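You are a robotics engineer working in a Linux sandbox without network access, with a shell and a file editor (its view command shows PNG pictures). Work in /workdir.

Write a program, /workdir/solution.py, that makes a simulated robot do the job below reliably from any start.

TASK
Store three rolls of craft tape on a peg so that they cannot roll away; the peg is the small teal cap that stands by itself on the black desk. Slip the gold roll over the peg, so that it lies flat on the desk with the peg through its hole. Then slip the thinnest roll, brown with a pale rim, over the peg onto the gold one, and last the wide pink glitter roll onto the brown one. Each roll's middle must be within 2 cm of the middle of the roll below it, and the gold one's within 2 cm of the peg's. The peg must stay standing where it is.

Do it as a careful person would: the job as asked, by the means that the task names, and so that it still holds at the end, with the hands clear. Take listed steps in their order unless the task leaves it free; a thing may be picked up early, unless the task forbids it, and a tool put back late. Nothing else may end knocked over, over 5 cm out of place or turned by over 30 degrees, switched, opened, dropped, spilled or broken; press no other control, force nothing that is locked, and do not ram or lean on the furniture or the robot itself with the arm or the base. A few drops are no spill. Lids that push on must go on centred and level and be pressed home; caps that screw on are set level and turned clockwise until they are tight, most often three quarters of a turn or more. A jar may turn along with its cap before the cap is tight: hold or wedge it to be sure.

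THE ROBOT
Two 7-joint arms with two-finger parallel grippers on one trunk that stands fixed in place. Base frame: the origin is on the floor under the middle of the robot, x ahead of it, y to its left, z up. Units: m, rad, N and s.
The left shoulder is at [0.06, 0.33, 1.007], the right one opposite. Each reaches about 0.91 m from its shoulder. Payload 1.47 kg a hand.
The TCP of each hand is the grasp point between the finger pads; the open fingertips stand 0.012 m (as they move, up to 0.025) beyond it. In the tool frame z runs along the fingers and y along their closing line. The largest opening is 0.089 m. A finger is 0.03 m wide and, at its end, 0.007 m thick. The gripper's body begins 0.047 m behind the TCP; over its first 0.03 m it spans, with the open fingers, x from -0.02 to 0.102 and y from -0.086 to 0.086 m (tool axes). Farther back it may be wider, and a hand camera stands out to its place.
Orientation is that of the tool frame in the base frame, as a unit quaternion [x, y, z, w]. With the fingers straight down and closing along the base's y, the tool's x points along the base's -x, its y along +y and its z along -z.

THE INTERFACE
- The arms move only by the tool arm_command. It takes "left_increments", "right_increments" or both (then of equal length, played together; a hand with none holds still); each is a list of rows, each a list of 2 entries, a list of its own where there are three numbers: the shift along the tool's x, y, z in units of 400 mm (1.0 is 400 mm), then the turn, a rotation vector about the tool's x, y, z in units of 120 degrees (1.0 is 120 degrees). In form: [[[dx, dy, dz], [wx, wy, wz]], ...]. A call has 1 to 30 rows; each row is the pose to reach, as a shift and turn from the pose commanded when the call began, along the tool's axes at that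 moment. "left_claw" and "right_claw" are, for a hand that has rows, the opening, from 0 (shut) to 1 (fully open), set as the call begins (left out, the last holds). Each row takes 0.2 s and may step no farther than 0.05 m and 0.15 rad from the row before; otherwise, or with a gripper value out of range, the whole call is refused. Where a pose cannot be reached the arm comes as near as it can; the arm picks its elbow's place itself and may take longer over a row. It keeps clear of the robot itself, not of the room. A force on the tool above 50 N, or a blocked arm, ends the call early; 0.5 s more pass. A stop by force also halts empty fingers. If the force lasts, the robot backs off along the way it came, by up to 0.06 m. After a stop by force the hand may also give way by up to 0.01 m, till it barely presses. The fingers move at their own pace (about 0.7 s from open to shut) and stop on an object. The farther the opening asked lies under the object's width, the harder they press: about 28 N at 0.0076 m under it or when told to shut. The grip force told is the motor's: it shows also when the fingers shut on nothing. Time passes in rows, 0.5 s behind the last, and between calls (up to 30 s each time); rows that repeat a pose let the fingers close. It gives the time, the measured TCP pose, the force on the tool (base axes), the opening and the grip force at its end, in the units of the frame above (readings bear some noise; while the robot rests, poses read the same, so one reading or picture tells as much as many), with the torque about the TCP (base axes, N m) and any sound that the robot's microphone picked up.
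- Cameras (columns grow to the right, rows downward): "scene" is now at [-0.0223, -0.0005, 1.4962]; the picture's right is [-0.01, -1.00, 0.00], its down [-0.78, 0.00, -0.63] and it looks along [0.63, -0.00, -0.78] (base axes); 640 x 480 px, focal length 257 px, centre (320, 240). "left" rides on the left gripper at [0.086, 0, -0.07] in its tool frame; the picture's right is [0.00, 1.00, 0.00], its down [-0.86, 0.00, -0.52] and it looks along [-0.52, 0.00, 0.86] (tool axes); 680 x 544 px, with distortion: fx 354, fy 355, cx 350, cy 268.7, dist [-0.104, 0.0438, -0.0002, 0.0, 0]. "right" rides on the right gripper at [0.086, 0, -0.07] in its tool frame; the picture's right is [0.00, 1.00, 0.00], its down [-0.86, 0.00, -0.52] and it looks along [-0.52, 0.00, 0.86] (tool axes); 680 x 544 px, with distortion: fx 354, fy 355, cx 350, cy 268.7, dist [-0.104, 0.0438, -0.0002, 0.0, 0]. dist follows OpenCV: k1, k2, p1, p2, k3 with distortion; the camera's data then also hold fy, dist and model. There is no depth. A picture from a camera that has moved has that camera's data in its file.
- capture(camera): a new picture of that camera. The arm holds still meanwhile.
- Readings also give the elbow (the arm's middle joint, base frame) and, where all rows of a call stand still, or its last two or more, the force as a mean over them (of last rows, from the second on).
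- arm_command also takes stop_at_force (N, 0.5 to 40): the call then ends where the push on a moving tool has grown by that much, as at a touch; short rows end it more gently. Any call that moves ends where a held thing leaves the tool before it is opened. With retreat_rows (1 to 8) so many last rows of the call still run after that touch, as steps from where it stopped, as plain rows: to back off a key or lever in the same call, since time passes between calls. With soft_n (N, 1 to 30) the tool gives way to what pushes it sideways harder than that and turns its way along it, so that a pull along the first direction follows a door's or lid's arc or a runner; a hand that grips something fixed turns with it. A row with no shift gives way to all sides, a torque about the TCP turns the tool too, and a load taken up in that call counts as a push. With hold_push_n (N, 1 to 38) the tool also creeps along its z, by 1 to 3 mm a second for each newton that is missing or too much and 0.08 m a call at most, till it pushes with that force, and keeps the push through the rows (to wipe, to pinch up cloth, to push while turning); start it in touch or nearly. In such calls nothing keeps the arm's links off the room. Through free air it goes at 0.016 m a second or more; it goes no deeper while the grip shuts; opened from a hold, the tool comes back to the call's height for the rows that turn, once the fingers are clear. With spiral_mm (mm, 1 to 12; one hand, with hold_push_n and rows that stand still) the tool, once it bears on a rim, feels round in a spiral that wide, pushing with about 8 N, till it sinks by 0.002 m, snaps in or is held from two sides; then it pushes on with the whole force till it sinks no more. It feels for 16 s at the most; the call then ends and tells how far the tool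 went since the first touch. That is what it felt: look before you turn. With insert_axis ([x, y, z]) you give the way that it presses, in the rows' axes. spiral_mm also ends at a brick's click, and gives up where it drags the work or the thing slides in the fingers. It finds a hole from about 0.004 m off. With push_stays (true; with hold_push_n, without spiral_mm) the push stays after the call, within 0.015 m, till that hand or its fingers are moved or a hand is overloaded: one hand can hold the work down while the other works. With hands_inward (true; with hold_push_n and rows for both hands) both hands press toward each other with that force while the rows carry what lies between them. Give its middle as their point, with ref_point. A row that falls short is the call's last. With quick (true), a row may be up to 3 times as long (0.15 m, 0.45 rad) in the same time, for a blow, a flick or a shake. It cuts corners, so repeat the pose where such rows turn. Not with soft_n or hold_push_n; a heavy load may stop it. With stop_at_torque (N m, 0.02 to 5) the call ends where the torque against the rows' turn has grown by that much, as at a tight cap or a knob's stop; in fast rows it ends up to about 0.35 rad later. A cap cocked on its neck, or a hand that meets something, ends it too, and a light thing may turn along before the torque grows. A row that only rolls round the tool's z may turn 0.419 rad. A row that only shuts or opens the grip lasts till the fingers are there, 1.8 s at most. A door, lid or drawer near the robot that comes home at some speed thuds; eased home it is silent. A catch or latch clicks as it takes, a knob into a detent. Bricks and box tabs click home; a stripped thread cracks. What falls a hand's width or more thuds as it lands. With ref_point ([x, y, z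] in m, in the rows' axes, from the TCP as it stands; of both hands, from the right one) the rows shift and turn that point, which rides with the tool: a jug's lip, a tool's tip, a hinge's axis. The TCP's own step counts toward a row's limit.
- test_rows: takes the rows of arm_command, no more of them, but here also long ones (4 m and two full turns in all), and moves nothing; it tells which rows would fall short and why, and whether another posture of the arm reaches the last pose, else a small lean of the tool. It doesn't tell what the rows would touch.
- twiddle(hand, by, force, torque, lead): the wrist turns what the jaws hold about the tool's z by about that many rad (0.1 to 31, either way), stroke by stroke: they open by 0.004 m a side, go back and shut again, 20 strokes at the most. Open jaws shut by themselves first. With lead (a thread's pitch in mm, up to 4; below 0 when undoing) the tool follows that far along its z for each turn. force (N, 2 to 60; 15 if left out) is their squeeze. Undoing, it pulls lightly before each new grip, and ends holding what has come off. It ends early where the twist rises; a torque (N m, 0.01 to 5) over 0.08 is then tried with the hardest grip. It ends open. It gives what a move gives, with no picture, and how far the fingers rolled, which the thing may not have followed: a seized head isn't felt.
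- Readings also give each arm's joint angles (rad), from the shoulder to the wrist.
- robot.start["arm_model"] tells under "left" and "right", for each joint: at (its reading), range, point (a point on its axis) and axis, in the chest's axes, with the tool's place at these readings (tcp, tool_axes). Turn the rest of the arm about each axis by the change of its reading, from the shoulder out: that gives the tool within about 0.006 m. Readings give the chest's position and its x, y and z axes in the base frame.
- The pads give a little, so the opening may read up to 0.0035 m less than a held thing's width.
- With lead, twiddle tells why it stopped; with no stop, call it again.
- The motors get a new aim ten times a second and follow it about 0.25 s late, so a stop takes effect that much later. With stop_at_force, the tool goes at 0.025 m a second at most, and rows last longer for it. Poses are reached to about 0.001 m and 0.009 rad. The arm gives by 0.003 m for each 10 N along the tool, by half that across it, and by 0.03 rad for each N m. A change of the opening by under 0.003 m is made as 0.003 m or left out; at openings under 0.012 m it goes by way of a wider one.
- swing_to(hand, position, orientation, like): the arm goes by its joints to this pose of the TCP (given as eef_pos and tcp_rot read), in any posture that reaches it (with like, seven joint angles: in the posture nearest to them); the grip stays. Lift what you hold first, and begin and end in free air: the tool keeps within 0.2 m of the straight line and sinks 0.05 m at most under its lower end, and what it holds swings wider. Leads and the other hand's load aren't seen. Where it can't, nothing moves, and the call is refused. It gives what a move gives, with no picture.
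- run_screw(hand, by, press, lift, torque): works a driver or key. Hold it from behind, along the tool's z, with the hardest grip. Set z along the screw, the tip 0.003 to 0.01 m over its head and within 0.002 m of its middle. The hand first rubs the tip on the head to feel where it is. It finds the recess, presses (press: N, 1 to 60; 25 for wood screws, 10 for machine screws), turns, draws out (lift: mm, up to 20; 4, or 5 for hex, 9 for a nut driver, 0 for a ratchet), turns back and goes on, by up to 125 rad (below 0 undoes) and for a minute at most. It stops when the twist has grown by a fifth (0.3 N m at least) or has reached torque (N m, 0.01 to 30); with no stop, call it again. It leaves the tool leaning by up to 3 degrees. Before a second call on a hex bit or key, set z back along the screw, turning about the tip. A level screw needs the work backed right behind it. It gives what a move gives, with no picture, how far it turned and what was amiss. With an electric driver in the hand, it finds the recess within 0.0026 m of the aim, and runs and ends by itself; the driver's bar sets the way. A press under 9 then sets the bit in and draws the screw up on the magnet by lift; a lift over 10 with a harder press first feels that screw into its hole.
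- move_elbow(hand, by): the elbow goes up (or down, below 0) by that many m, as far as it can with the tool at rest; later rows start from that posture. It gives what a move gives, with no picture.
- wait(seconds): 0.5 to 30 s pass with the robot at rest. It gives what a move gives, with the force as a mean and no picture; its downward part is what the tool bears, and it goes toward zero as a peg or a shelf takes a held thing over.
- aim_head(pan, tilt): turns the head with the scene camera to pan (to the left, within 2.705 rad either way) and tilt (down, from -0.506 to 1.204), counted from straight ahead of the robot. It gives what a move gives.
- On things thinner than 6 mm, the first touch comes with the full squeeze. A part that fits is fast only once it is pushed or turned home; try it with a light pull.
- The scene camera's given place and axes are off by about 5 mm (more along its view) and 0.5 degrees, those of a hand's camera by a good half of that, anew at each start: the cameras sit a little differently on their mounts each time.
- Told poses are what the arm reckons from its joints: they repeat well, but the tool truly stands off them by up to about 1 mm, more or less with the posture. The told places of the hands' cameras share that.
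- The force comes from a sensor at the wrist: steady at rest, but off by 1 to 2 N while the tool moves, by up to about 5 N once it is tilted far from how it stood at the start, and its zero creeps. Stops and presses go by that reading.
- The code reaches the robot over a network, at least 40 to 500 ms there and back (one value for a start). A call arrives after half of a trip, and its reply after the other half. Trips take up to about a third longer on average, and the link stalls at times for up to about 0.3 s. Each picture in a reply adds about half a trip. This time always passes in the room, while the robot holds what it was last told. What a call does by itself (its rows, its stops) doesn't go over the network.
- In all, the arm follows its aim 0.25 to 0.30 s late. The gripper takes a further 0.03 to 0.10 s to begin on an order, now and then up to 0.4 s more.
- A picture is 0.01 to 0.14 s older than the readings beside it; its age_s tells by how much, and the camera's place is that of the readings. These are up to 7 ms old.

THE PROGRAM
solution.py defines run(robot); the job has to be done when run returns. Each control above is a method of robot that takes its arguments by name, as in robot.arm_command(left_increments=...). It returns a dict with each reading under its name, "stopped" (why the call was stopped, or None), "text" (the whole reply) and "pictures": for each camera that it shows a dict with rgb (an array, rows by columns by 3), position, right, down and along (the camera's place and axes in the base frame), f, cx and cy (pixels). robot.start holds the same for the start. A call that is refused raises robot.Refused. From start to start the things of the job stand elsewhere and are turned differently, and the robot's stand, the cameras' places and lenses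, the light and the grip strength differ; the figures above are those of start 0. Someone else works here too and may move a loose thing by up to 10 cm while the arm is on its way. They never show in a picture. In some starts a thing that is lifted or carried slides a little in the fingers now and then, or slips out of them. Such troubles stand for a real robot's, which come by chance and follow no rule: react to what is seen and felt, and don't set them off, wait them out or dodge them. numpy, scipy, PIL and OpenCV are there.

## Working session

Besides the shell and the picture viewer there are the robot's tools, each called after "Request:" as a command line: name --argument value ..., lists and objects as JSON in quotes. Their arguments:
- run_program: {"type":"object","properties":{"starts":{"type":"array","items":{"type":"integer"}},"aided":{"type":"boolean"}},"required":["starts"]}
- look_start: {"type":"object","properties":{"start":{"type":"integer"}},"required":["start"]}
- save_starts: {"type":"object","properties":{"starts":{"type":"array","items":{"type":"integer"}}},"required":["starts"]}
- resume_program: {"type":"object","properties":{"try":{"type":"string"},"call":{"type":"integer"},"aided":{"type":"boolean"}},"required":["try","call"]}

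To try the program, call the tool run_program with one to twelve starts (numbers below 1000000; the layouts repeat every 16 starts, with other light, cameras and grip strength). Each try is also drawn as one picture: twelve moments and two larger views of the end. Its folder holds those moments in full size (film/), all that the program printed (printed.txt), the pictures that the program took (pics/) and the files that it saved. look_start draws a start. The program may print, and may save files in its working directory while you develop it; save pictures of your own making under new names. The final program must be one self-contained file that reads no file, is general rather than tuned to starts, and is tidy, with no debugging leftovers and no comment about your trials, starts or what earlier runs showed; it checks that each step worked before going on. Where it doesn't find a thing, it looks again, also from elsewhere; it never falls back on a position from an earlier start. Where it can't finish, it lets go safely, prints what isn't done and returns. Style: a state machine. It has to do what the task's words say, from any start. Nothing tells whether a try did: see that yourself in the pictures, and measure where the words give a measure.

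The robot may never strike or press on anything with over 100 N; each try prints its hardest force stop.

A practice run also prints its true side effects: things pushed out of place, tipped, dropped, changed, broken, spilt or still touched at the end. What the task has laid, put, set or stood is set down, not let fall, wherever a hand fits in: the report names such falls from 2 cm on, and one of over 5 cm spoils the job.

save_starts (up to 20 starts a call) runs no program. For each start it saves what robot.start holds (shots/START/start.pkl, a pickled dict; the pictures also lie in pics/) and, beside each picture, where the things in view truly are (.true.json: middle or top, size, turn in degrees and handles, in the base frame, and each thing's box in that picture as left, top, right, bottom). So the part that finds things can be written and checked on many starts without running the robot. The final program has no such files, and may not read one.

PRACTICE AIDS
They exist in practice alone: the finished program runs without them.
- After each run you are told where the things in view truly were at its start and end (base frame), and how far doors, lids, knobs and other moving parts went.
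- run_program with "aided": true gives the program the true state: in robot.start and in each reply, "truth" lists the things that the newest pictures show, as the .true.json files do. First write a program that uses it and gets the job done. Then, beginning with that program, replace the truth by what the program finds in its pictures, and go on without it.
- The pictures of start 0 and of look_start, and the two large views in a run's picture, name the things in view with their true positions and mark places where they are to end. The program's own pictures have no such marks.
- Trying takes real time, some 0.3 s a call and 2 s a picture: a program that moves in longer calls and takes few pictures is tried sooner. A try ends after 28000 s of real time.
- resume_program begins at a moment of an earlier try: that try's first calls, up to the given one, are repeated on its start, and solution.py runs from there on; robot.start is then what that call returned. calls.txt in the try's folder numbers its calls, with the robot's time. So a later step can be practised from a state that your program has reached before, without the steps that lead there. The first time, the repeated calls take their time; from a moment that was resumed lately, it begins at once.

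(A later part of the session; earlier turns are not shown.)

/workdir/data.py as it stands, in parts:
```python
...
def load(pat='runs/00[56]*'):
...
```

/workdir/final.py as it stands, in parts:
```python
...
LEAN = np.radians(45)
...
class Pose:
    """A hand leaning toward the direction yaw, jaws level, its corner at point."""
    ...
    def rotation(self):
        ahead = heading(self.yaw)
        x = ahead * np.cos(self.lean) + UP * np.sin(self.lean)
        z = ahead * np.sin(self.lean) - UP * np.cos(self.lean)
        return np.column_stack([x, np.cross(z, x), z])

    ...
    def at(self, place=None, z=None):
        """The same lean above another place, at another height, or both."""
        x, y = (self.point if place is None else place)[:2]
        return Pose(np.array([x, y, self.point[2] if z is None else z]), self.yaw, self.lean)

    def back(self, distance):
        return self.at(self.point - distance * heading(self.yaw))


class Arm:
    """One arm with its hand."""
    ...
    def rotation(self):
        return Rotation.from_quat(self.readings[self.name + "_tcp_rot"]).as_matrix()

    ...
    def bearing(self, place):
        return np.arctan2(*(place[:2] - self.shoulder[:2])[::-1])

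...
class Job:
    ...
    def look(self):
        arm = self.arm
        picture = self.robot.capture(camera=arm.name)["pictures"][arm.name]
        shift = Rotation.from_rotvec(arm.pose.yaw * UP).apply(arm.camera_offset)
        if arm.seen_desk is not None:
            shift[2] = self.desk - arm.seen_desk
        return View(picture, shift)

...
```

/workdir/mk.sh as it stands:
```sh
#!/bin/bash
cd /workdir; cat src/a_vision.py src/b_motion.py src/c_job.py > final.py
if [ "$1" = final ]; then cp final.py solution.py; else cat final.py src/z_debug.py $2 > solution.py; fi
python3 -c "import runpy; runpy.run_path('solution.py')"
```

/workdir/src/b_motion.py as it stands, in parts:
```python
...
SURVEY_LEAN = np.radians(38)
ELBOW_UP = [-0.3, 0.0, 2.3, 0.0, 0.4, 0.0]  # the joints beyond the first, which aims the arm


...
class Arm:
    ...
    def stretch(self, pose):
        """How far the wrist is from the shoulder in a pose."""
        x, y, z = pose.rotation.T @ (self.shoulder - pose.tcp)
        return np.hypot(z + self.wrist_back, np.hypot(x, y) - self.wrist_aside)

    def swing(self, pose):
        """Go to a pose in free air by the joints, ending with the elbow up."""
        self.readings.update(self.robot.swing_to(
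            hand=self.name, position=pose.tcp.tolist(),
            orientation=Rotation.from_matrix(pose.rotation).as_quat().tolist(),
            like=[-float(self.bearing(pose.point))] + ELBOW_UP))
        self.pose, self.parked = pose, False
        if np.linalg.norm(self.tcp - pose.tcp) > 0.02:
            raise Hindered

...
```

Request:
run_program --starts '[104,120,136,100,101,102,103,105,106,107,108,109]' --aided true

```text
start 104: the program ran to its end; ended at 143 s after 96 calls; force stops 0; side effects: none; picture: runs/017_start104/film.png
truly, at the start (base frame, m): foil washi tape middle [0.69, -0.097, 0.756], turned -70.0 degrees; desk front strip top [0.64, 0.25, 0.75], turned -90.0 degrees; lettered washi tape middle [0.533, 0.477, 0.754], turned -29.0 degrees; glitter washi tape middle [0.745, 0.203, 0.758], turned -131.0 degrees
truly, at the end (base frame, m): foil washi tape middle [0.64, 0.0, 0.756], turned -60.0 degrees; desk front strip top [0.64, 0.25, 0.75], turned -90.0 degrees; lettered washi tape middle [0.641, 0.0, 0.767], turned -50.0 degrees; glitter washi tape middle [0.641, -0.001, 0.779], turned -150.0 degrees; box lid middle [0.885, 0.345, 0.847], turned -90.0 degrees; glue stick middle [0.64, 0.75, 0.791], turned -90.0 degrees; gift box middle [0.885, 0.345, 0.798], turned -90.0 degrees; eye patch sachet middle [0.87, -0.385, 0.754], turned -85.0 degrees
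truly, parts that move: ink pad lid turns from 0 (shut) to 180 (open) degrees: 180 at the start, 180 to 180 on the way, 180 at the end; stapler arm turns from 0 (shut) to 9 (open) degrees: -0 at the start, -0 to -0 on the way, -0 at the end
The gold, brown and pink rolls are on the peg.
gold  align err [0. 0.] tilt 4

start 120: the program ran to its end; ended at 152 s after 103 calls; force stops 0; side effects: none; picture: runs/017_start120/film.png
truly, at the start (base frame, m): foil washi tape middle [0.69, -0.097, 0.756], turned -70.0 degrees; desk front strip top [0.64, 0.25, 0.75], turned -90.0 degrees; lettered washi tape middle [0.533, 0.477, 0.754], turned -29.0 degrees; glitter washi tape middle [0.745, 0.203, 0.758], turned -131.0 degrees
truly, at the end (base frame, m): foil washi tape middle [0.641, 0.0, 0.756], turned -64.0 degrees; desk front strip top [0.64, 0.25, 0.75], turned -90.0 degrees; lettered washi tape middle [0.64, 0.0, 0.767], turned -74.0 degrees; glitter washi tape middle [0.64, 0.0, 0.779], turned -150.0 degrees; box lid middle [0.885, 0.345, 0.847], turned -90.0 degrees; glue stick middle [0.64, 0.75, 0.791], turned -90.0 degrees; gift box middle [0.885, 0.345, 0.798], turned -90.0 degrees; eye patch sachet middle [0.87, -0.385, 0.754], turned -85.0 degrees
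truly, parts that move: ink pad lid turns from 0 (shut) to 180 (open) degrees: 180 at the start, 180 to 180 on the way, 180 at the end
The gold, brown and pink rolls are on the peg.
gold /reach>CHOOSE; gold /approach>CHOOSE

start 136: the program ran to its end; ended at 137 s after 94 calls; force stops 0; side effects: none; picture: runs/017_start136/film.png
truly, at the start (base frame, m): foil washi tape middle [0.69, -0.097, 0.756], turned -70.0 degrees; desk front strip top [0.64, 0.25, 0.75], turned -90.0 degrees; lettered washi tape middle [0.533, 0.477, 0.754], turned -29.0 degrees; glitter washi tape middle [0.745, 0.203, 0.758], turned -130.0 degrees; box lid middle [0.885, 0.345, 0.847], turned -90.0 degrees; glue stick middle [0.64, 0.75, 0.791], turned -90.0 degrees; gift box middle [0.885, 0.345, 0.798], turned -90.0 degrees
truly, at the end (base frame, m): foil washi tape middle [0.641, 0.001, 0.756], turned -60.0 degrees; desk front strip top [0.64, 0.25, 0.75], turned -90.0 degrees; lettered washi tape middle [0.641, 0.0, 0.767], turned -50.0 degrees; glitter washi tape middle [0.64, 0.001, 0.779], turned -150.0 degrees; box lid middle [0.885, 0.345, 0.847], turned -90.0 degrees; glue stick middle [0.64, 0.75, 0.791], turned -90.0 degrees; gift box middle [0.885, 0.345, 0.798], turned -90.0 degrees; eye patch sachet middle [0.87, -0.385, 0.754], turned -85.0 degrees
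truly, parts that move: ink pad lid turns from 0 (shut) to 180 (open) degrees: 180 at the start, 180 to 180 on the way, 180 at the end; stapler arm turns from 0 (shut) to 9 (open) degrees: -0 at the start, -0 to -0 on the way, -0 at the end
The gold, brown and pink rolls are on the peg.

start 100: the program ran to its end; ended at 171 s after 93 calls; force stops 0; side effects: none; picture: runs/017_start100/film.png
truly, at the start (base frame, m): foil washi tape middle [0.651, -0.422, 0.756], turned -132.0 degrees; desk front strip top [0.69, 0.15, 0.75], turned -90.0 degrees; lettered washi tape middle [0.727, 0.122, 0.754], turned 132.0 degrees; glitter washi tape middle [0.587, -0.109, 0.758], turned -112.0 degrees; glue stick cap middle [0.69, -0.1, 0.767], turned -90.0 degrees
truly, at the end (base frame, m): foil washi tape middle [0.691, -0.1, 0.756], turned -103.0 degrees; desk front strip top [0.69, 0.15, 0.75], turned -90.0 degrees; lettered washi tape middle [0.691, -0.101, 0.767], turned 116.0 degrees; glitter washi tape middle [0.691, -0.101, 0.779], turned -115.0 degrees; glue stick middle [0.69, 0.65, 0.791], turned -90.0 degrees; glue stick cap middle [0.69, -0.1, 0.767], turned -90.0 degrees
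truly, parts that move: ink pad lid turns from 0 (shut) to 180 (open) degrees: 180 at the start, 180 to 180 on the way, 180 at the end
The gold, brown and pink rolls are on the peg.

start 101: the program ran to its end; ended at 143 s after 102 calls; force stops 0; side effects: none; picture: runs/017_start101/film.png
truly, at the start (base frame, m): foil washi tape middle [0.654, -0.22, 0.756], turned 65.0 degrees; desk front strip top [0.74, 0.2, 0.75], turned -90.0 degrees; lettered washi tape middle [0.774, 0.33, 0.754], turned 92.0 degrees; glitter washi tape middle [0.659, 0.258, 0.758], turned -124.0 degrees; glue stick cap middle [0.74, -0.05, 0.767], turned -90.0 degrees
truly, at the end (base frame, m): foil washi tape middle [0.741, -0.05, 0.756], turned 78.0 degrees; desk front strip top [0.74, 0.2, 0.75], turned -90.0 degrees; lettered washi tape middle [0.741, -0.05, 0.767], turned 58.0 degrees; glitter washi tape middle [0.741, -0.051, 0.779], turned -147.0 degrees; glue stick middle [0.74, 0.7, 0.791], turned -90.0 degrees
truly, parts that move: ink pad lid turns from 0 (shut) to 180 (open) degrees: 180 at the start, 180 to 180 on the way, 180 at the end; stapler arm turns from 0 (shut) to 9 (open) degrees: -0 at the start, -0 to -0 on the way, -0 at the end; punch button slides from 0 (shut) to 6 (open) mm: -0 at the start, -0 to -0 on the way, -0 at the end
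The gold, brown and pink rolls are on the peg.
brown/reach>CHOOSE; brown/approach>CHOOSE

start 102: the program ran to its end; ended at 167 s after 117 calls; force stops 0; side effects: none; picture: runs/017_start102/film.png
truly, at the start (base frame, m): foil washi tape middle [0.8, -0.01, 0.756], turned -4.0 degrees; desk front strip top [0.74, 0.2, 0.75], turned -90.0 degrees; lettered washi tape middle [0.724, 0.104, 0.754], turned -144.0 degrees; glitter washi tape middle [0.861, -0.105, 0.758], turned -167.0 degrees; glue stick cap middle [0.74, -0.05, 0.767], turned -90.0 degrees
truly, at the end (base frame, m): foil washi tape middle [0.741, -0.05, 0.756], turned -1.0 degrees; desk front strip top [0.74, 0.2, 0.75], turned -90.0 degrees; lettered washi tape middle [0.741, -0.05, 0.767], turned -153.0 degrees; glitter washi tape middle [0.741, -0.05, 0.779], turned -158.0 degrees
The gold, brown and pink rolls are on the peg.
gold /reach>CHOOSE; gold /approach>CHOOSE; J4 0.634 in reach; pink /carry:Dropped

start 103: the program ran to its end; ended at 127 s after 96 calls; force stops 0; side effects: none; picture: runs/017_start103/film.png
truly, at the start (base frame, m): foil washi tape middle [0.58, -0.373, 0.756], turned -145.0 degrees; desk front strip top [0.69, 0.25, 0.75], turned -90.0 degrees; lettered washi tape middle [0.641, 0.173, 0.754], turned -137.0 degrees; glitter washi tape middle [0.794, 0.011, 0.758], turned 102.0 degrees; glue stick cap middle [0.69, 0.0, 0.767], turned -90.0 degrees
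truly, at the end (base frame, m): foil washi tape middle [0.69, 0.0, 0.756], turned -113.0 degrees; desk front strip top [0.69, 0.25, 0.75], turned -90.0 degrees; lettered washi tape middle [0.69, 0.0, 0.767], turned -149.0 degrees; glitter washi tape middle [0.69, 0.0, 0.779], turned 98.0 degrees; glue stick middle [0.69, 0.75, 0.791], turned -90.0 degrees
The gold, brown and pink rolls are on the peg.
pink /approach>CHOOSE

start 105: the program ran to its end; ended at 136 s after 95 calls; force stops 0; side effects: none; picture: runs/017_start105/film.png
truly, at the start (base frame, m): foil washi tape middle [0.542, -0.125, 0.756], turned 94.0 degrees; desk front strip top [0.64, 0.2, 0.75], turned -90.0 degrees; lettered washi tape middle [0.567, 0.364, 0.754], turned -121.0 degrees; glitter washi tape middle [0.625, 0.294, 0.758], turned 91.0 degrees; glue stick cap middle [0.64, -0.05, 0.767], turned -90.0 degrees; glue stick middle [0.64, 0.7, 0.791], turned -90.0 degrees; box lid middle [0.885, 0.295, 0.847], turned -90.0 degrees; gift box middle [0.885, 0.295, 0.798], turned -90.0 degrees; ink pad middle [0.89, 0.414, 0.757], turned 0.0 degrees
truly, at the end (base frame, m): foil washi tape middle [0.64, -0.05, 0.756], turned 96.0 degrees; desk front strip top [0.64, 0.2, 0.75], turned -90.0 degrees; lettered washi tape middle [0.64, -0.05, 0.767], turned -157.0 degrees; glitter washi tape middle [0.64, -0.05, 0.779], turned 61.0 degrees; glue stick middle [0.64, 0.7, 0.791], turned -90.0 degrees; box lid middle [0.885, 0.295, 0.847], turned -90.0 degrees; eye patch sachet middle [0.87, -0.435, 0.754], turned -85.0 degrees
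truly, parts that move: ink pad lid turns from 0 (shut) to 180 (open) degrees: 180 at the start, 180 to 180 on the way, 180 at the end
The gold, brown and pink rolls are on the peg.

start 106: the program ran to its end; ended at 151 s after 95 calls; force stops 0; side effects: none; picture: runs/017_start106/film.png
truly, at the start (base frame, m): foil washi tape middle [0.644, -0.435, 0.756], turned 73.0 degrees; desk front strip top [0.69, 0.2, 0.75], turned -90.0 degrees; lettered washi tape middle [0.587, 0.43, 0.754], turned 149.0 degrees; glitter washi tape middle [0.718, 0.262, 0.758], turned -56.0 degrees; glue stick cap middle [0.69, -0.05, 0.767], turned -90.0 degrees
truly, at the end (base frame, m): foil washi tape middle [0.691, -0.05, 0.756], turned 107.0 degrees; desk front strip top [0.69, 0.2, 0.75], turned -90.0 degrees; lettered washi tape middle [0.691, -0.051, 0.767], turned 107.0 degrees; glitter washi tape middle [0.69, -0.051, 0.779], turned -82.0 degrees; glue stick middle [0.69, 0.7, 0.791], turned -90.0 degrees
truly, parts that move: stapler arm turns from 0 (shut) to 9 (open) degrees: -0 at the start, -0 to -0 on the way, -0 at the end; ink pad lid turns from 0 (shut) to 180 (open) degrees: 180 at the start, 180 to 180 on the way, 180 at the end
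The gold, brown and pink rolls are on the peg.

start 107: the program ran to its end; ended at 151 s after 98 calls; force stops 0; side effects: none; picture: runs/017_start107/film.png
truly, at the start (base frame, m): foil washi tape middle [0.715, -0.187, 0.756], turned 55.0 degrees; desk front strip top [0.74, 0.25, 0.75], turned -90.0 degrees; lettered washi tape middle [0.788, 0.07, 0.754], turned -6.0 degrees; glitter washi tape middle [0.86, 0.241, 0.758], turned -33.0 degrees; glue stick cap middle [0.74, 0.0, 0.767], turned -90.0 degrees; torn sticker middle [0.945, 0.222, 0.75], turned -78.0 degrees
truly, at the end (base frame, m): foil washi tape middle [0.741, 0.0, 0.756], turned 68.0 degrees; desk front strip top [0.74, 0.25, 0.75], turned -90.0 degrees; lettered washi tape middle [0.741, 0.0, 0.767], turned -8.0 degrees; glitter washi tape middle [0.741, -0.001, 0.779], turned -53.0 degrees
truly, parts that move: ink pad lid turns from 0 (shut) to 180 (open) degrees: 180 at the start, 180 to 180 on the way, 180 at the end
The gold, brown and pink rolls are on the peg.
brown/approach>CHOOSE

start 108: the program ran to its end; ended at 142 s after 106 calls; force stops 0; side effects: none; picture: runs/017_start108/film.png
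truly, at the start (base frame, m): foil washi tape middle [0.668, -0.185, 0.756], turned 42.0 degrees; desk front strip top [0.74, 0.2, 0.75], turned -90.0 degrees; lettered washi tape middle [0.68, 0.46, 0.754], turned -148.0 degrees; glitter washi tape middle [0.729, 0.29, 0.758], turned 23.0 degrees; glue stick cap middle [0.74, -0.05, 0.767], turned -90.0 degrees
truly, at the end (base frame, m): foil washi tape middle [0.741, -0.05, 0.756], turned 39.0 degrees; desk front strip top [0.74, 0.2, 0.75], turned -90.0 degrees; lettered washi tape middle [0.741, -0.051, 0.767], turned 171.0 degrees; glitter washi tape middle [0.74, -0.05, 0.779], turned -2.0 degrees
truly, parts that move: ink pad lid turns from 0 (shut) to 180 (open) degrees: 180 at the start, 180 to 180 on the way, 180 at the end
The gold, brown and pink rolls are on the peg.
gold /reach>CHOOSE; gold /approach>CHOOSE

start 109: the program ran to its end; ended at 142 s after 92 calls; force stops 0; side effects: none; picture: runs/017_start109/film.png
truly, at the start (base frame, m): foil washi tape middle [0.665, -0.295, 0.756], turned 149.0 degrees; desk front strip top [0.74, 0.15, 0.75], turned -90.0 degrees; lettered washi tape middle [0.857, -0.019, 0.754], turned -74.0 degrees; glitter washi tape middle [0.796, 0.206, 0.758], turned -113.0 degrees
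truly, at the end (base frame, m): foil washi tape middle [0.741, -0.1, 0.756], turned 166.0 degrees; desk front strip top [0.74, 0.15, 0.75], turned -90.0 degrees; lettered washi tape middle [0.741, -0.1, 0.767], turned -74.0 degrees; glitter washi tape middle [0.741, -0.101, 0.779], turned -135.0 degrees; glue stick middle [0.74, 0.65, 0.791], turned -90.0 degrees
truly, parts that move: ink pad lid turns from 0 (shut) to 180 (open) degrees: 180 at the start, 180 to 180 on the way, 180 at the end
The gold, brown and pink rolls are on the peg.
```

```bash
cd /workdir && for s in 104 120 136; do echo == $s; grep -E "^ *[0-9.]+ +(J |choose|approach|reach|grasp|carry|align|lower|check|left|right)" runs/017_start$s/trace.txt | awk '/brown/{f=1} /choose pink/{f=0} f' | cut -c1-170 | head -40; done
```

```text
== 104
  56.0 choose brown [('unnam', [0.534, 0.471]), ('unnam', [0.744, 0.204])] peg [6.401e-01 1.000e-04 7.850e-01]
  58.0       J arm_c r [0.517, 0.501, 0.014, 2.087, 0.054, -0.236, -0.056] tcp [0.635, -0.003, 0.868]
  60.7       J swing r [0.065, -0.445, -0.281, 2.56, 0.058, 0.361, -0.276] tcp [0.518, -0.419, 1.028]
  60.7    left pick [ 0.436 -0.147  0.785  0.06   0.291] put [ 0.    -0.517  0.785  0.06   0.443]
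  63.9       J swing l [1.429, 0.763, -0.93, 1.962, -0.03, 0.112, 0.939] tcp [0.634, -0.0, 0.868]
  66.4       J arm_c l [1.429, 0.763, -0.929, 1.962, -0.03, 0.112, 0.939] tcp [0.634, -0.0, 0.868]
  69.7       J swing l [-0.374, 0.742, 0.913, 1.958, 0.159, 0.115, -1.047] tcp [0.639, 0.007, 0.868]
  72.0       J swing l [0.482, 0.508, 0.105, 2.065, 0.342, -0.225, -0.332] tcp [0.636, 0.002, 0.867]
  72.0 choose brown [('unnam', [0.534, 0.471]), ('unnam', [0.744, 0.204])] peg [6.398e-01 4.000e-04 7.850e-01]
  72.0    left pick [ 0.436 -0.147  0.785  0.06   0.291] put [ 0.    -0.517  0.785  0.06   0.442]
  72.0 approach brown [('unnam', [0.534, 0.471]), ('unnam', [0.744, 0.204])] peg [6.398e-01 4.000e-04 7.850e-01]
  74.9       J swing l [0.771, -0.649, -1.29, 2.876, 0.51, -0.173, -1.332] tcp [0.443, 0.484, 0.867]
  74.9 reach brown [('brown', [0.532, 0.477]), ('unnam', [0.744, 0.204])] peg [6.398e-01 4.000e-04 7.850e-01]
  76.9       J arm_c l [1.452, -0.737, -1.801, 2.628, 0.487, -0.377, -1.323] tcp [0.526, 0.478, 0.825]
  78.2       J arm_c l [1.454, -0.74, -1.805, 2.628, 0.485, -0.38, -1.325] tcp [0.526, 0.478, 0.824]
  82.6       J arm_c l [1.571, -0.913, -1.97, 2.597, 0.393, -0.506, -1.382] tcp [0.526, 0.479, 0.775]
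  83.7       J arm_c l [1.564, -0.902, -1.962, 2.601, 0.398, -0.499, -1.379] tcp [0.526, 0.479, 0.779]
  85.0       J arm_c l [1.569, -0.902, -1.962, 2.599, 0.4, -0.501, -1.377] tcp [0.527, 0.478, 0.779]
  85.0 grasp brown [('brown', [0.533, 0.477]), ('unnam', [0.744, 0.204])] peg [6.398e-01 4.000e-04 7.850e-01]
  86.7       J arm_c l [1.569, -0.902, -1.962, 2.599, 0.4, -0.501, -1.377] tcp [0.527, 0.478, 0.779]
  86.7 carry brown [('unnam', [0.744, 0.204])] peg [6.398e-01 4.000e-04 7.850e-01]
  88.6       J arm_c l [1.457, -0.733, -1.812, 2.632, 0.464, -0.38, -1.304] tcp [0.526, 0.478, 0.824]
  94.5       J arm_c l [2.904, -0.84, -2.075, 2.15, 0.935, -0.716, -1.281] tcp [0.583, 0.033, 0.824]
  96.6       J arm_c l [3.044, -0.939, -2.131, 1.834, 1.127, -0.663, -1.548] tcp [0.634, 0.003, 0.825]
  96.6 align brown [('unnam', [0.744, 0.204])] peg [0.6394 0.0009 0.785 ]
  97.9       J arm_c l [3.046, -0.958, -2.135, 1.834, 1.101, -0.667, -1.534] tcp [0.634, 0.003, 0.819]
  97.9 lower brown [('unnam', [0.744, 0.204])] peg [6.40e-01 5.00e-04 7.85e-01]
 101.3       J arm_c l [3.047, -1.031, -2.147, 1.836, 0.995, -0.695, -1.477] tcp [0.635, 0.003, 0.792]
 102.7       J arm_c l [3.047, -1.031, -2.147, 1.836, 0.995, -0.695, -1.477] tcp [0.635, 0.003, 0.792]
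 102.7 check brown [('unnam', [0.744, 0.204])] peg [6.40e-01 5.00e-04 7.85e-01]
 104.6       J arm_c l [3.018, -0.922, -2.068, 1.796, 1.243, -0.679, -1.674] tcp [0.634, 0.003, 0.85]
 105.7       J arm_c l [3.014, -0.92, -2.066, 1.799, 1.241, -0.679, -1.674] tcp [0.635, 0.004, 0.851]
== 120
  70.2 choose brown [('unnam', [0.536, 0.471]), ('unnam', [0.747, 0.203])] peg [6.392e-01 1.000e-04 7.851e-01]
  72.2       J arm_c r [0.531, 0.497, 0.002, 2.094, 0.068, -0.239, -0.054] tcp [0.633, -0.003, 0.868]
  74.2       J swing r [0.091, -0.456, -0.311, 2.566, 0.028, 0.36, -0.26] tcp [0.516, -0.42, 1.029]
  74.2    left pick [0.403 0.288 0.785 0.06  0.283] put [ 0.    -0.518  0.785  0.06   0.442]
  76.6       J swing l [1.44, 0.771, -0.935, 1.962, -0.031, 0.11, 0.951] tcp [0.632, -0.003, 0.867]
  78.3       J arm_c l [1.442, 0.77, -0.941, 1.967, -0.031, 0.108, 0.951] tcp [0.632, -0.0, 0.868]
  82.1       J swing l [-0.361, 0.745, 0.906, 1.948, 0.154, 0.12, -1.037] tcp [0.64, 0.005, 0.868]
  84.4       J swing l [0.482, 0.504, 0.082, 2.075, 0.222, -0.227, -0.215] tcp [0.635, 0.001, 0.868]
  84.4 choose brown [('unnam', [0.536, 0.471]), ('unnam', [0.747, 0.203])] peg [6.408e-01 3.000e-04 7.851e-01]
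  84.4    left pick [0.403 0.288 0.785 0.06  0.283] put [ 0.    -0.516  0.785  0.06   0.443]
  84.4 approach brown [('unnam', [0.536, 0.471]), ('unnam', [0.747, 0.203])] peg [6.408e-01 3.000e-04 7.851e-01]
  86.9       J swing l [-0.166, -0.103, -0.112, 3.016, 0.035, -0.56, -0.028] tcp [0.447, 0.445, 0.868]
  86.9 reach brown [('brown', [0.534, 0.478]), ('unnam', [0.747, 0.203])] peg [6.408e-01 3.000e-04 7.851e-01]
  88.9       J arm_c l [-0.298, 0.297, -0.017, 2.7, -0.033, -0.641, 0.01] tcp [0.528, 0.476, 0.824]
  90.3       J arm_c l [-0.298, 0.29, -0.017, 2.704, -0.035, -0.641, 0.01] tcp [0.527, 0.476, 0.825]
  94.7       J arm_c l [-0.297, 0.501, -0.019, 2.651, -0.031, -0.798, 0.009] tcp [0.527, 0.476, 0.775]
  95.8       J arm_c l [-0.295, 0.487, -0.019, 2.655, -0.03, -0.789, 0.009] tcp [0.527, 0.476, 0.778]
  95.8 grasp brown [('brown', [0.533, 0.478]), ('unnam', [0.747, 0.203])] peg [6.408e-01 3.000e-04 7.851e-01]
  97.8       J arm_c l [-0.295, 0.489, -0.019, 2.655, -0.03, -0.789, 0.009] tcp [0.527, 0.476, 0.778]
  97.8 carry brown [('unnam', [0.747, 0.203])] peg [6.408e-01 3.000e-04 7.851e-01]
  99.8       J arm_c l [-0.295, 0.29, -0.021, 2.705, -0.035, -0.642, 0.012] tcp [0.527, 0.476, 0.825]
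 105.5       J arm_c l [0.368, 0.494, 0.208, 2.3, 0.223, -0.443, -0.243] tcp [0.583, 0.033, 0.826]
 107.7       J arm_c l [0.445, 0.614, 0.133, 2.058, 0.262, -0.326, -0.272] tcp [0.635, 0.003, 0.825]
 107.7 align brown [('unnam', [0.747, 0.203])] peg [6.402e-01 1.000e-04 7.851e-01]
 109.1       J arm_c l [0.442, 0.628, 0.138, 2.056, 0.257, -0.339, -0.271] tcp [0.635, 0.003, 0.819]
 109.1 lower brown [('unnam', [0.747, 0.203])] peg [6.408e-01 3.000e-04 7.851e-01]
 112.6       J arm_c l [0.428, 0.705, 0.152, 2.035, 0.236, -0.393, -0.265] tcp [0.636, 0.004, 0.791]
 114.1       J arm_c l [0.428, 0.705, 0.15, 2.035, 0.236, -0.393, -0.265] tcp [0.636, 0.004, 0.792]
 114.1 check brown [('unnam', [0.747, 0.203])] peg [6.408e-01 3.000e-04 7.851e-01]
 116.0       J arm_c l [0.466, 0.546, 0.11, 2.073, 0.272, -0.272, -0.269] tcp [0.635, 0.004, 0.851]
 117.2       J arm_c l [0.471, 0.548, 0.106, 2.07, 0.274, -0.272, -0.269] tcp [0.635, 0.003, 0.851]
== 136
  52.6 choose brown [('unnam', [0.532, 0.475]), ('unnam', [0.743, 0.205])] peg [ 6.404e-01 -5.000e-04  7.848e-01]
  54.5       J arm_c r [0.513, 0.499, 0.007, 2.089, 0.017, -0.236, -0.021] tcp [0.635, -0.004, 0.868]
  56.5       J swing r [0.084, -0.452, -0.305, 2.562, 0.042, 0.367, -0.269] tcp [0.516, -0.421, 1.029]
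  56.5    left pick [ 0.436 -0.139  0.785  0.06   0.29 ] put [ 0.    -0.518  0.785  0.06   0.443]
  59.1       J swing l [1.433, 0.771, -0.934, 1.96, -0.028, 0.11, 0.951] tcp [0.634, -0.002, 0.867]
  60.5       J arm_c l [1.433, 0.771, -0.932, 1.96, -0.028, 0.108, 0.949] tcp [0.634, -0.001, 0.867]
  64.0       J swing l [-0.375, 0.742, 0.915, 1.962, 0.148, 0.112, -1.037] tcp [0.638, 0.008, 0.868]
  66.3       J swing l [0.482, 0.503, 0.079, 2.082, 0.215, -0.23, -0.211] tcp [0.634, 0.004, 0.867]
  66.3 choose brown [('unnam', [0.532, 0.475]), ('unnam', [0.743, 0.205])] peg [0.6395 0.0014 0.7848]
  66.3    left pick [ 0.436 -0.139  0.785  0.06   0.29 ] put [ 0.    -0.516  0.785  0.06   0.442]
  66.3 approach brown [('unnam', [0.532, 0.475]), ('unnam', [0.743, 0.205])] peg [0.6395 0.0014 0.7848]
  69.1       J swing l [0.761, -0.646, -1.309, 2.885, 0.428, -0.178, -1.269] tcp [0.442, 0.486, 0.867]
  69.1 reach brown [('brown', [0.532, 0.478]), ('unnam', [0.743, 0.205])] peg [0.6395 0.0014 0.7848]
  71.0       J arm_c l [1.459, -0.717, -1.822, 2.634, 0.429, -0.379, -1.262] tcp [0.526, 0.48, 0.825]
  72.2       J arm_c l [1.456, -0.717, -1.817, 2.642, 0.429, -0.386, -1.26] tcp [0.525, 0.478, 0.825]
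  76.6       J arm_c l [1.571, -0.915, -1.969, 2.604, 0.398, -0.522, -1.382] tcp [0.524, 0.478, 0.775]
  77.6       J arm_c l [1.566, -0.904, -1.96, 2.608, 0.403, -0.517, -1.377] tcp [0.524, 0.478, 0.778]
  78.9       J arm_c l [1.571, -0.904, -1.96, 2.604, 0.403, -0.517, -1.377] tcp [0.525, 0.478, 0.779]
  78.9 grasp brown [('brown', [0.531, 0.477]), ('unnam', [0.743, 0.205])] peg [0.6395 0.0014 0.7848]
  80.3       J arm_c l [1.571, -0.904, -1.96, 2.604, 0.403, -0.517, -1.377] tcp [0.525, 0.478, 0.779]
  80.3 carry brown [('unnam', [0.743, 0.205])] peg [0.6395 0.0014 0.7848]
  82.2       J arm_c l [1.461, -0.733, -1.81, 2.635, 0.473, -0.393, -1.304] tcp [0.525, 0.478, 0.824]
  87.9       J arm_c l [2.897, -0.843, -2.065, 2.15, 0.946, -0.721, -1.288] tcp [0.582, 0.034, 0.826]
  90.0       J arm_c l [3.039, -0.946, -2.124, 1.836, 1.124, -0.67, -1.543] tcp [0.633, 0.004, 0.824]
  90.0 align brown [('unnam', [0.743, 0.205])] peg [0.6391 0.0011 0.7848]
  91.2       J arm_c l [3.04, -0.963, -2.129, 1.836, 1.098, -0.675, -1.531] tcp [0.634, 0.004, 0.818]
  91.2 lower brown [('unnam', [0.743, 0.205])] peg [0.6393 0.0012 0.7848]
  94.5       J arm_c l [3.044, -1.037, -2.142, 1.84, 0.991, -0.703, -1.471] tcp [0.634, 0.004, 0.791]
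  96.0       J arm_c l [3.044, -1.037, -2.142, 1.84, 0.993, -0.703, -1.471] tcp [0.634, 0.004, 0.791]
  96.0 check brown [('unnam', [0.743, 0.205])] peg [0.6393 0.0012 0.7848]
  97.9       J arm_c l [3.012, -0.927, -2.059, 1.799, 1.237, -0.688, -1.665] tcp [0.634, 0.004, 0.85]
  98.9       J arm_c l [3.009, -0.925, -2.059, 1.803, 1.236, -0.686, -1.665] tcp [0.634, 0.005, 0.85]
```

```bash
cd /workdir && cat > jst.py <<'E'
import glob,sys,re,numpy as np
for d in sorted(glob.glob(sys.argv[1])):
    J={'l':[],'r':[]}
    for l in open(d+'/trace.txt'):
        m=re.search(r'J \w+ (\w) (\[.*?\]) tcp',l)
        if m: J[m[1]].append(eval(m[2]))
    out=d.split('/')[-1]
    for h in 'lr':
        a=np.array(J[h]); out+='  %s j1[%.1f %.1f] j2[%.1f %.1f] j3 %.1f j4>%.2f j5 %.1f j7 %.1f'%(h,a[:,0].min(),a[:,0].max(),a[:,1].min(),a[:,1].max(),np.abs(a[:,2]).max(),a[:,3].min(),np.abs(a[:,4]).max(),np.abs(a[:,6]).max())
    print(out)
E
python3 jst.py 'runs/017*'; python3 - <<'E'
import pickle
s=pickle.load(open('/workdir/shots/0/start.pkl','rb'))
print(s['arm_model']['left']['range'], s['arm_model']['right']['range'])
E
```

```text
017_start100  l j1[-0.0 1.1] j2[-0.5 0.9] j3 0.5 j4>1.45 j5 0.4 j7 1.2  r j1[-0.5 1.1] j2[-0.5 0.7] j3 0.9 j4>1.91 j5 0.6 j7 1.4
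017_start101  l j1[-0.1 0.9] j2[-0.5 1.0] j3 0.5 j4>1.35 j5 0.5 j7 1.2  r j1[-0.2 0.9] j2[-0.5 0.9] j3 0.7 j4>1.59 j5 0.5 j7 1.2
017_start102  l j1[-0.0 0.9] j2[-0.5 1.0] j3 0.5 j4>1.35 j5 0.4 j7 1.2  r j1[-0.2 0.9] j2[-0.4 1.4] j3 0.7 j4>0.63 j5 0.5 j7 1.2
017_start103  l j1[-0.2 1.3] j2[-0.5 1.1] j3 0.9 j4>1.36 j5 0.3 j7 1.1  r j1[-0.2 1.0] j2[-0.4 0.8] j3 0.8 j4>1.73 j5 0.8 j7 1.4
017_start104  l j1[-0.4 3.0] j2[-1.0 0.8] j3 2.1 j4>1.78 j5 1.3 j7 1.7  r j1[-0.4 1.1] j2[-0.5 0.7] j3 0.9 j4>1.89 j5 0.8 j7 1.5
017_start105  l j1[-0.5 1.4] j2[-0.5 0.8] j3 0.9 j4>1.85 j5 1.0 j7 1.0  r j1[-0.5 1.2] j2[-0.5 0.7] j3 1.0 j4>1.99 j5 0.8 j7 1.6
017_start106  l j1[-0.2 1.1] j2[-0.5 0.8] j3 0.7 j4>1.61 j5 0.5 j7 1.2  r j1[-0.4 1.0] j2[-0.5 0.8] j3 0.9 j4>1.80 j5 0.7 j7 1.4
017_start107  l j1[-0.0 1.0] j2[-0.5 1.1] j3 0.6 j4>1.32 j5 0.4 j7 1.2  r j1[-0.1 0.9] j2[-0.5 1.2] j3 0.7 j4>1.12 j5 0.5 j7 1.3
017_start108  l j1[-1.0 0.9] j2[-0.5 1.0] j3 0.8 j4>1.36 j5 0.9 j7 1.2  r j1[-0.2 0.9] j2[-0.5 0.9] j3 0.7 j4>1.60 j5 0.5 j7 1.3
017_start109  l j1[-0.1 0.8] j2[-0.5 1.0] j3 0.3 j4>1.15 j5 0.7 j7 1.3  r j1[-0.4 0.9] j2[-0.5 1.3] j3 0.8 j4>0.84 j5 0.5 j7 1.2
017_start120  l j1[-0.4 1.4] j2[-0.5 0.8] j3 0.9 j4>1.90 j5 0.3 j7 1.0  r j1[-0.4 1.1] j2[-0.5 0.7] j3 0.9 j4>1.89 j5 0.9 j7 1.6
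017_start136  l j1[-0.4 3.0] j2[-1.0 0.8] j3 2.1 j4>1.78 j5 1.3 j7 1.7  r j1[-0.4 1.1] j2[-0.5 0.7] j3 0.9 j4>1.88 j5 0.9 j7 1.6
[[-3.05433, 3.05433], [-2.02458, 2.05949], [-3.05433, 3.05433], [-0.05236, 3.15905], [-3.05433, 3.05433], [-1.65806, 3.10669], [-3.05433, 3.05433]] [[-3.05433, 3.05433], [-2.02458, 2.05949], [-3.05433, 3.05433], [-0.05236, 3.15905], [-3.05433, 3.05433], [-1.65806, 3.10669], [-3.05433, 3.05433]]
```

```bash
cd /workdir && cat > kin.py <<'E'
import pickle,numpy as np,runpy
from scipy.spatial.transform import Rotation as R
from scipy.optimize import minimize
G=runpy.run_path('final.py'); globals().update({k:v for k,v in G.items() if not k.startswith('__')})
s=pickle.load(open('shots/0/start.pkl','rb'))
class Rb: start=s
def model(h):
    m=s['arm_model'][h]; q0=np.array(m['at']); P=np.array(m['point'])+s['chest position']; A=np.array(m['axis']); t0=np.array(m['tcp'])+s['chest position']; R0=np.array(m['tool_axes']).T
    def fk(q):
        Rm=np.eye(3); t=np.zeros(3); ax=[];pt=[]
        for i in range(7):
            ax.append(Rm@A[i]); pt.append(Rm@P[i]+t)
            Ri=R.from_rotvec(A[i]*(q[i]-q0[i])).as_matrix(); t=t+Rm@(P[i]-Ri@P[i]); Rm=Rm@Ri
        p=Rm@t0+t; ax=np.array(ax); J=np.vstack([np.cross(ax,p-np.array(pt)).T,ax.T])
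        return p,Rm@R0,J
    return fk,np.array(m['range'])
def err(fk,q,pose):
    p,Rm,J=fk(q); return np.r_[pose.tcp-p,R.from_matrix(pose.rotation@Rm.T).as_rotvec()],J
def nearest(fk,pose,like,q=None):
    q=np.array(like) if q is None else q
    for i in range(200):
        e,J=err(fk,q,pose); Ji=J.T@np.linalg.inv(J@J.T+1e-5*np.eye(6)); d=Ji@e+0.3*(np.eye(7)-Ji@J)@(like-q); n=np.linalg.norm(d); q=q+d*min(1,0.2/n)
        if n<1e-4: break
    return q
def track(fk,q,a,b,n=40):
    qs=[]
    for t in np.linspace(0,1,n):
        pose=Pose(a.point+(b.point-a.point)*t,a.yaw+(b.yaw-a.yaw)*t,a.lean)
        for i in range(3):
            e,J=err(fk,q,pose); q=q+J.T@np.linalg.solve(J@J.T+1e-6*np.eye(6),e)
        qs.append(q)
    return np.array(qs)
if __name__=='__main__':
    fk,rng=model('left'); arm=Arm(Rb,'left',dict(s))
    print(np.round(fk(np.array(s['left_joint angles']))[0],3),s['left_eef_pos'],arm.span,arm.wrist_back,arm.wrist_aside)
    for place in [(0.533,0.477),(0.52,0.33),(0.56,0.40),(0.60,0.40)]:
      for like2,lb in [([-0.3,0,2.3,0,0.4,0],0.085),([0.5,0,2.1,0,-0.2,0],0.085),([0.5,0,2.1,0,-0.2,0],0.04),([-0.3,0,2.3,0,0.4,0],0.0),([0.5,0,2.1,0,-0.2,0],0.0)]:
        out=[]
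        for aside in (-0.9,-0.44,-0.2,0,0.2,0.44,0.9):
            pt=np.array([*place,0.751]); pick=Pose(pt,arm.bearing(pt)+aside,LEAN); look=pick.at(z=0.84).back(lb)
            like=np.array([-arm.bearing(look.point)]+like2); q=nearest(fk,look,like)
            pg=np.array([0.64,0,0.797]); put=Pose(pg,arm.bearing(pg),LEAN)
            Q=[q[None]]
            for a,b in [(look,pick.at(z=0.797)),(pick.at(z=0.797),pick),(pick,pick.at(z=0.797)),(pick.at(z=0.797),put)]: Q.append(track(fk,Q[-1][-1],a,b,25))
            Q=np.vstack(Q); out.append('%5.2f>%4.1f'%(q[1],np.abs(Q[:,[0,2,4]]).max()))
        print(place,like2[0],lb,' '.join(out))
E
python3 kin.py
```

```text
[0.416 0.204 1.071] [0.416, 0.2038, 1.0709] 0.6488501855152258 0.24678583999999998 0.07602867337718318
(0.533, 0.477) -0.3 0.085 -0.97> 3.4 -0.60> 3.3 -0.03> 0.8 -0.11> 0.4 -0.03> 0.8 -0.60> 2.8 -0.97> 2.8
(0.533, 0.477) 0.5 0.085  0.98> 2.3  0.14> 1.4 -0.03> 0.8 -0.11> 0.4 -0.03> 0.8  0.14> 1.4  0.98> 1.7
(0.533, 0.477) 0.5 0.04  0.94> 2.1  0.20> 1.4  0.06> 0.7  0.02> 0.4  0.06> 0.7  0.20> 1.4  0.94> 1.5
(0.533, 0.477) -0.3 0.0  0.12> 2.7 -0.52> 3.3 -0.38> 3.3  0.11> 0.4 -0.37> 2.7 -0.52> 2.8  0.12> 2.2
(0.533, 0.477) 0.5 0.0  0.90> 2.0  0.26> 1.3  0.15> 0.7  0.11> 0.4  0.15> 0.7  0.26> 1.3  0.90> 1.4
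(0.52, 0.33) -0.3 0.085 -0.94> 3.4 -0.65> 3.3 -0.14> 0.8 -0.22> 0.5 -0.14> 0.8 -0.65> 2.7 -0.94> 2.8
(0.52, 0.33) 0.5 0.085  1.03> 2.1  0.07> 1.5 -0.13> 0.9 -0.22> 0.5 -0.13> 0.9  0.07> 1.5  1.03> 2.1
(0.52, 0.33) 0.5 0.04  0.97> 2.0  0.12> 1.4 -0.02> 0.7 -0.08> 0.5 -0.02> 0.7  0.12> 1.4  0.97> 2.0
(0.52, 0.33) -0.3 0.0 -0.89> 3.5 -0.51> 3.4 -0.31> 3.3  0.03> 0.5 -0.31> 2.7 -0.51> 2.8 -0.89> 2.8
(0.52, 0.33) 0.5 0.0  0.93> 1.8  0.18> 1.3  0.07> 0.7  0.03> 0.5  0.07> 0.7  0.18> 1.3  0.93> 1.8
(0.56, 0.4) -0.3 0.085 -0.98> 3.5 -0.60> 3.4 -0.25> 3.4 -0.08> 0.4 -0.25> 2.8 -0.59> 2.8 -0.98> 2.9
(0.56, 0.4) 0.5 0.085  0.97> 2.1  0.16> 1.4 -0.01> 0.8 -0.08> 0.4 -0.01> 0.8  0.16> 1.4  0.97> 1.8
(0.56, 0.4) 0.5 0.04  0.93> 1.9  0.22> 1.4  0.09> 0.7  0.04> 0.4  0.09> 0.7  0.22> 1.4  0.93> 1.6
(0.56, 0.4) -0.3 0.0  0.14> 2.6 -0.52> 3.4 -0.39> 3.3  0.13> 0.4 -0.39> 2.7 -0.52> 2.8  0.14> 2.2
(0.56, 0.4) 0.5 0.0  0.90> 1.8  0.28> 1.4  0.17> 0.7  0.13> 0.4  0.17> 0.7  0.28> 1.3  0.90> 1.5
(0.6, 0.4) -0.3 0.085  0.17> 2.6 -0.58> 3.4 -0.34> 3.3  0.03> 0.5 -0.34> 2.8 -0.58> 2.8  0.17> 2.3
(0.6, 0.4) 0.5 0.085  0.94> 1.9  0.24> 1.4  0.08> 0.8  0.03> 0.5  0.08> 0.8  0.24> 1.4  0.94> 1.6
(0.6, 0.4) 0.5 0.04  0.91> 1.7  0.52> 1.6  0.18> 0.7  0.13> 0.5  0.18> 0.7  0.52> 1.3  0.91> 1.5
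(0.6, 0.4) -0.3 0.0  0.25> 2.6  0.17> 2.6  0.20> 2.5  0.22> 0.5  0.20> 2.4  0.17> 2.2  0.25> 2.3
(0.6, 0.4) 0.5 0.0  0.89> 1.6  0.52> 1.4  0.26> 0.6  0.22> 0.5  0.26> 0.6  0.52> 1.1  0.89> 1.4
```

```bash
cd /workdir && cat > kin2.py <<'E'
from kin import *
from multiprocessing import Pool
fk,rng=model('left'); arm=Arm(Rb,'left',dict(s))
def f(a):
    place,aside,like2=a
    pt=np.array([*place,0.751]); pick=Pose(pt,arm.bearing(pt)+aside,LEAN); look=pick.at(z=0.84).back(0.085)
    if arm.stretch(pick)>arm.span-0.01: return None
    like=np.array([-arm.bearing(look.point)]+like2); q=nearest(fk,look,like)
    pg=np.array([0.69,-0.05,0.797]); put=Pose(pg,arm.bearing(pg),LEAN)
    Q=[q[None]]
    for a,b in [(look,pick.at(z=0.797)),(pick.at(z=0.797),pick),(pick,pick.at(z=0.797)),(pick.at(z=0.797),put)]: Q.append(track(fk,Q[-1][-1],a,b,20))
    Q=np.vstack(Q); return np.minimum(Q-rng[:,0],rng[:,1]-Q)[:,[0,1,2,4,5,6]].min(),np.abs(Q[:,1]).max()
cases=[((x,y),a) for x in (0.52,0.6,0.7,0.8,0.86) for y in (-0.1,0.1,0.3,0.5) for a in (-1.0,-0.6,-0.3,0,0.3,0.6,1.0)]
for like2 in ([-0.3,0,2.3,0,0.4,0],[0.5,0,2.1,0,-0.2,0]):
    r=[x for x in Pool().map(f,[(p,a,like2) for p,a in cases]) if x]; r=np.array(r)
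    print(like2,len(r),'margin min %.2f'%r[:,0].min(),'n<0.3:',(r[:,0]<0.3).sum(),'max |j2| %.2f'%r[:,1].max())
E
python3 kin2.py
python3 - <<'E'
import re
p='/workdir/src/b_motion.py'; t=open(p).read()
t=t.replace('''ELBOW_UP = [-0.3, 0.0, 2.3, 0.0, 0.4, 0.0]  # the joints beyond the first, which aims the arm
''','''
# Elbow-up postures: the joints beyond the first, which aims the arm.
WORK_POSTURE = [0.5, 0.0, 2.1, 0.0, -0.2, 0.0]
SURVEY_POSTURE = [-0.3, 0.0, 2.3, 0.0, 0.4, 0.0]
''')
t=t.replace('''        """Go to a pose in free air by the joints, ending with the elbow up."""
''','''        """Go to a pose in free air by the joints, ending with the elbow up."""
        posture = SURVEY_POSTURE if pose.lean == SURVEY_LEAN else WORK_POSTURE
''')
t=t.replace("+ ELBOW_UP))","+ posture))")
open(p,'w').write(t)
E
./mk.sh dev; grep -n "POSTURE\|ELBOW" solution.py
```

```text
[-0.3, 0, 2.3, 0, 0.4, 0] 123 margin min -0.75 n<0.3: 24 max |j2| 1.37
[0.5, 0, 2.1, 0, -0.2, 0] 123 margin min 0.60 n<0.3: 0 max |j2| 1.37
292:WORK_POSTURE = [0.5, 0.0, 2.1, 0.0, -0.2, 0.0]
293:SURVEY_POSTURE = [-0.3, 0.0, 2.3, 0.0, 0.4, 0.0]
387:        posture = SURVEY_POSTURE if pose.lean == SURVEY_LEAN else WORK_POSTURE
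```

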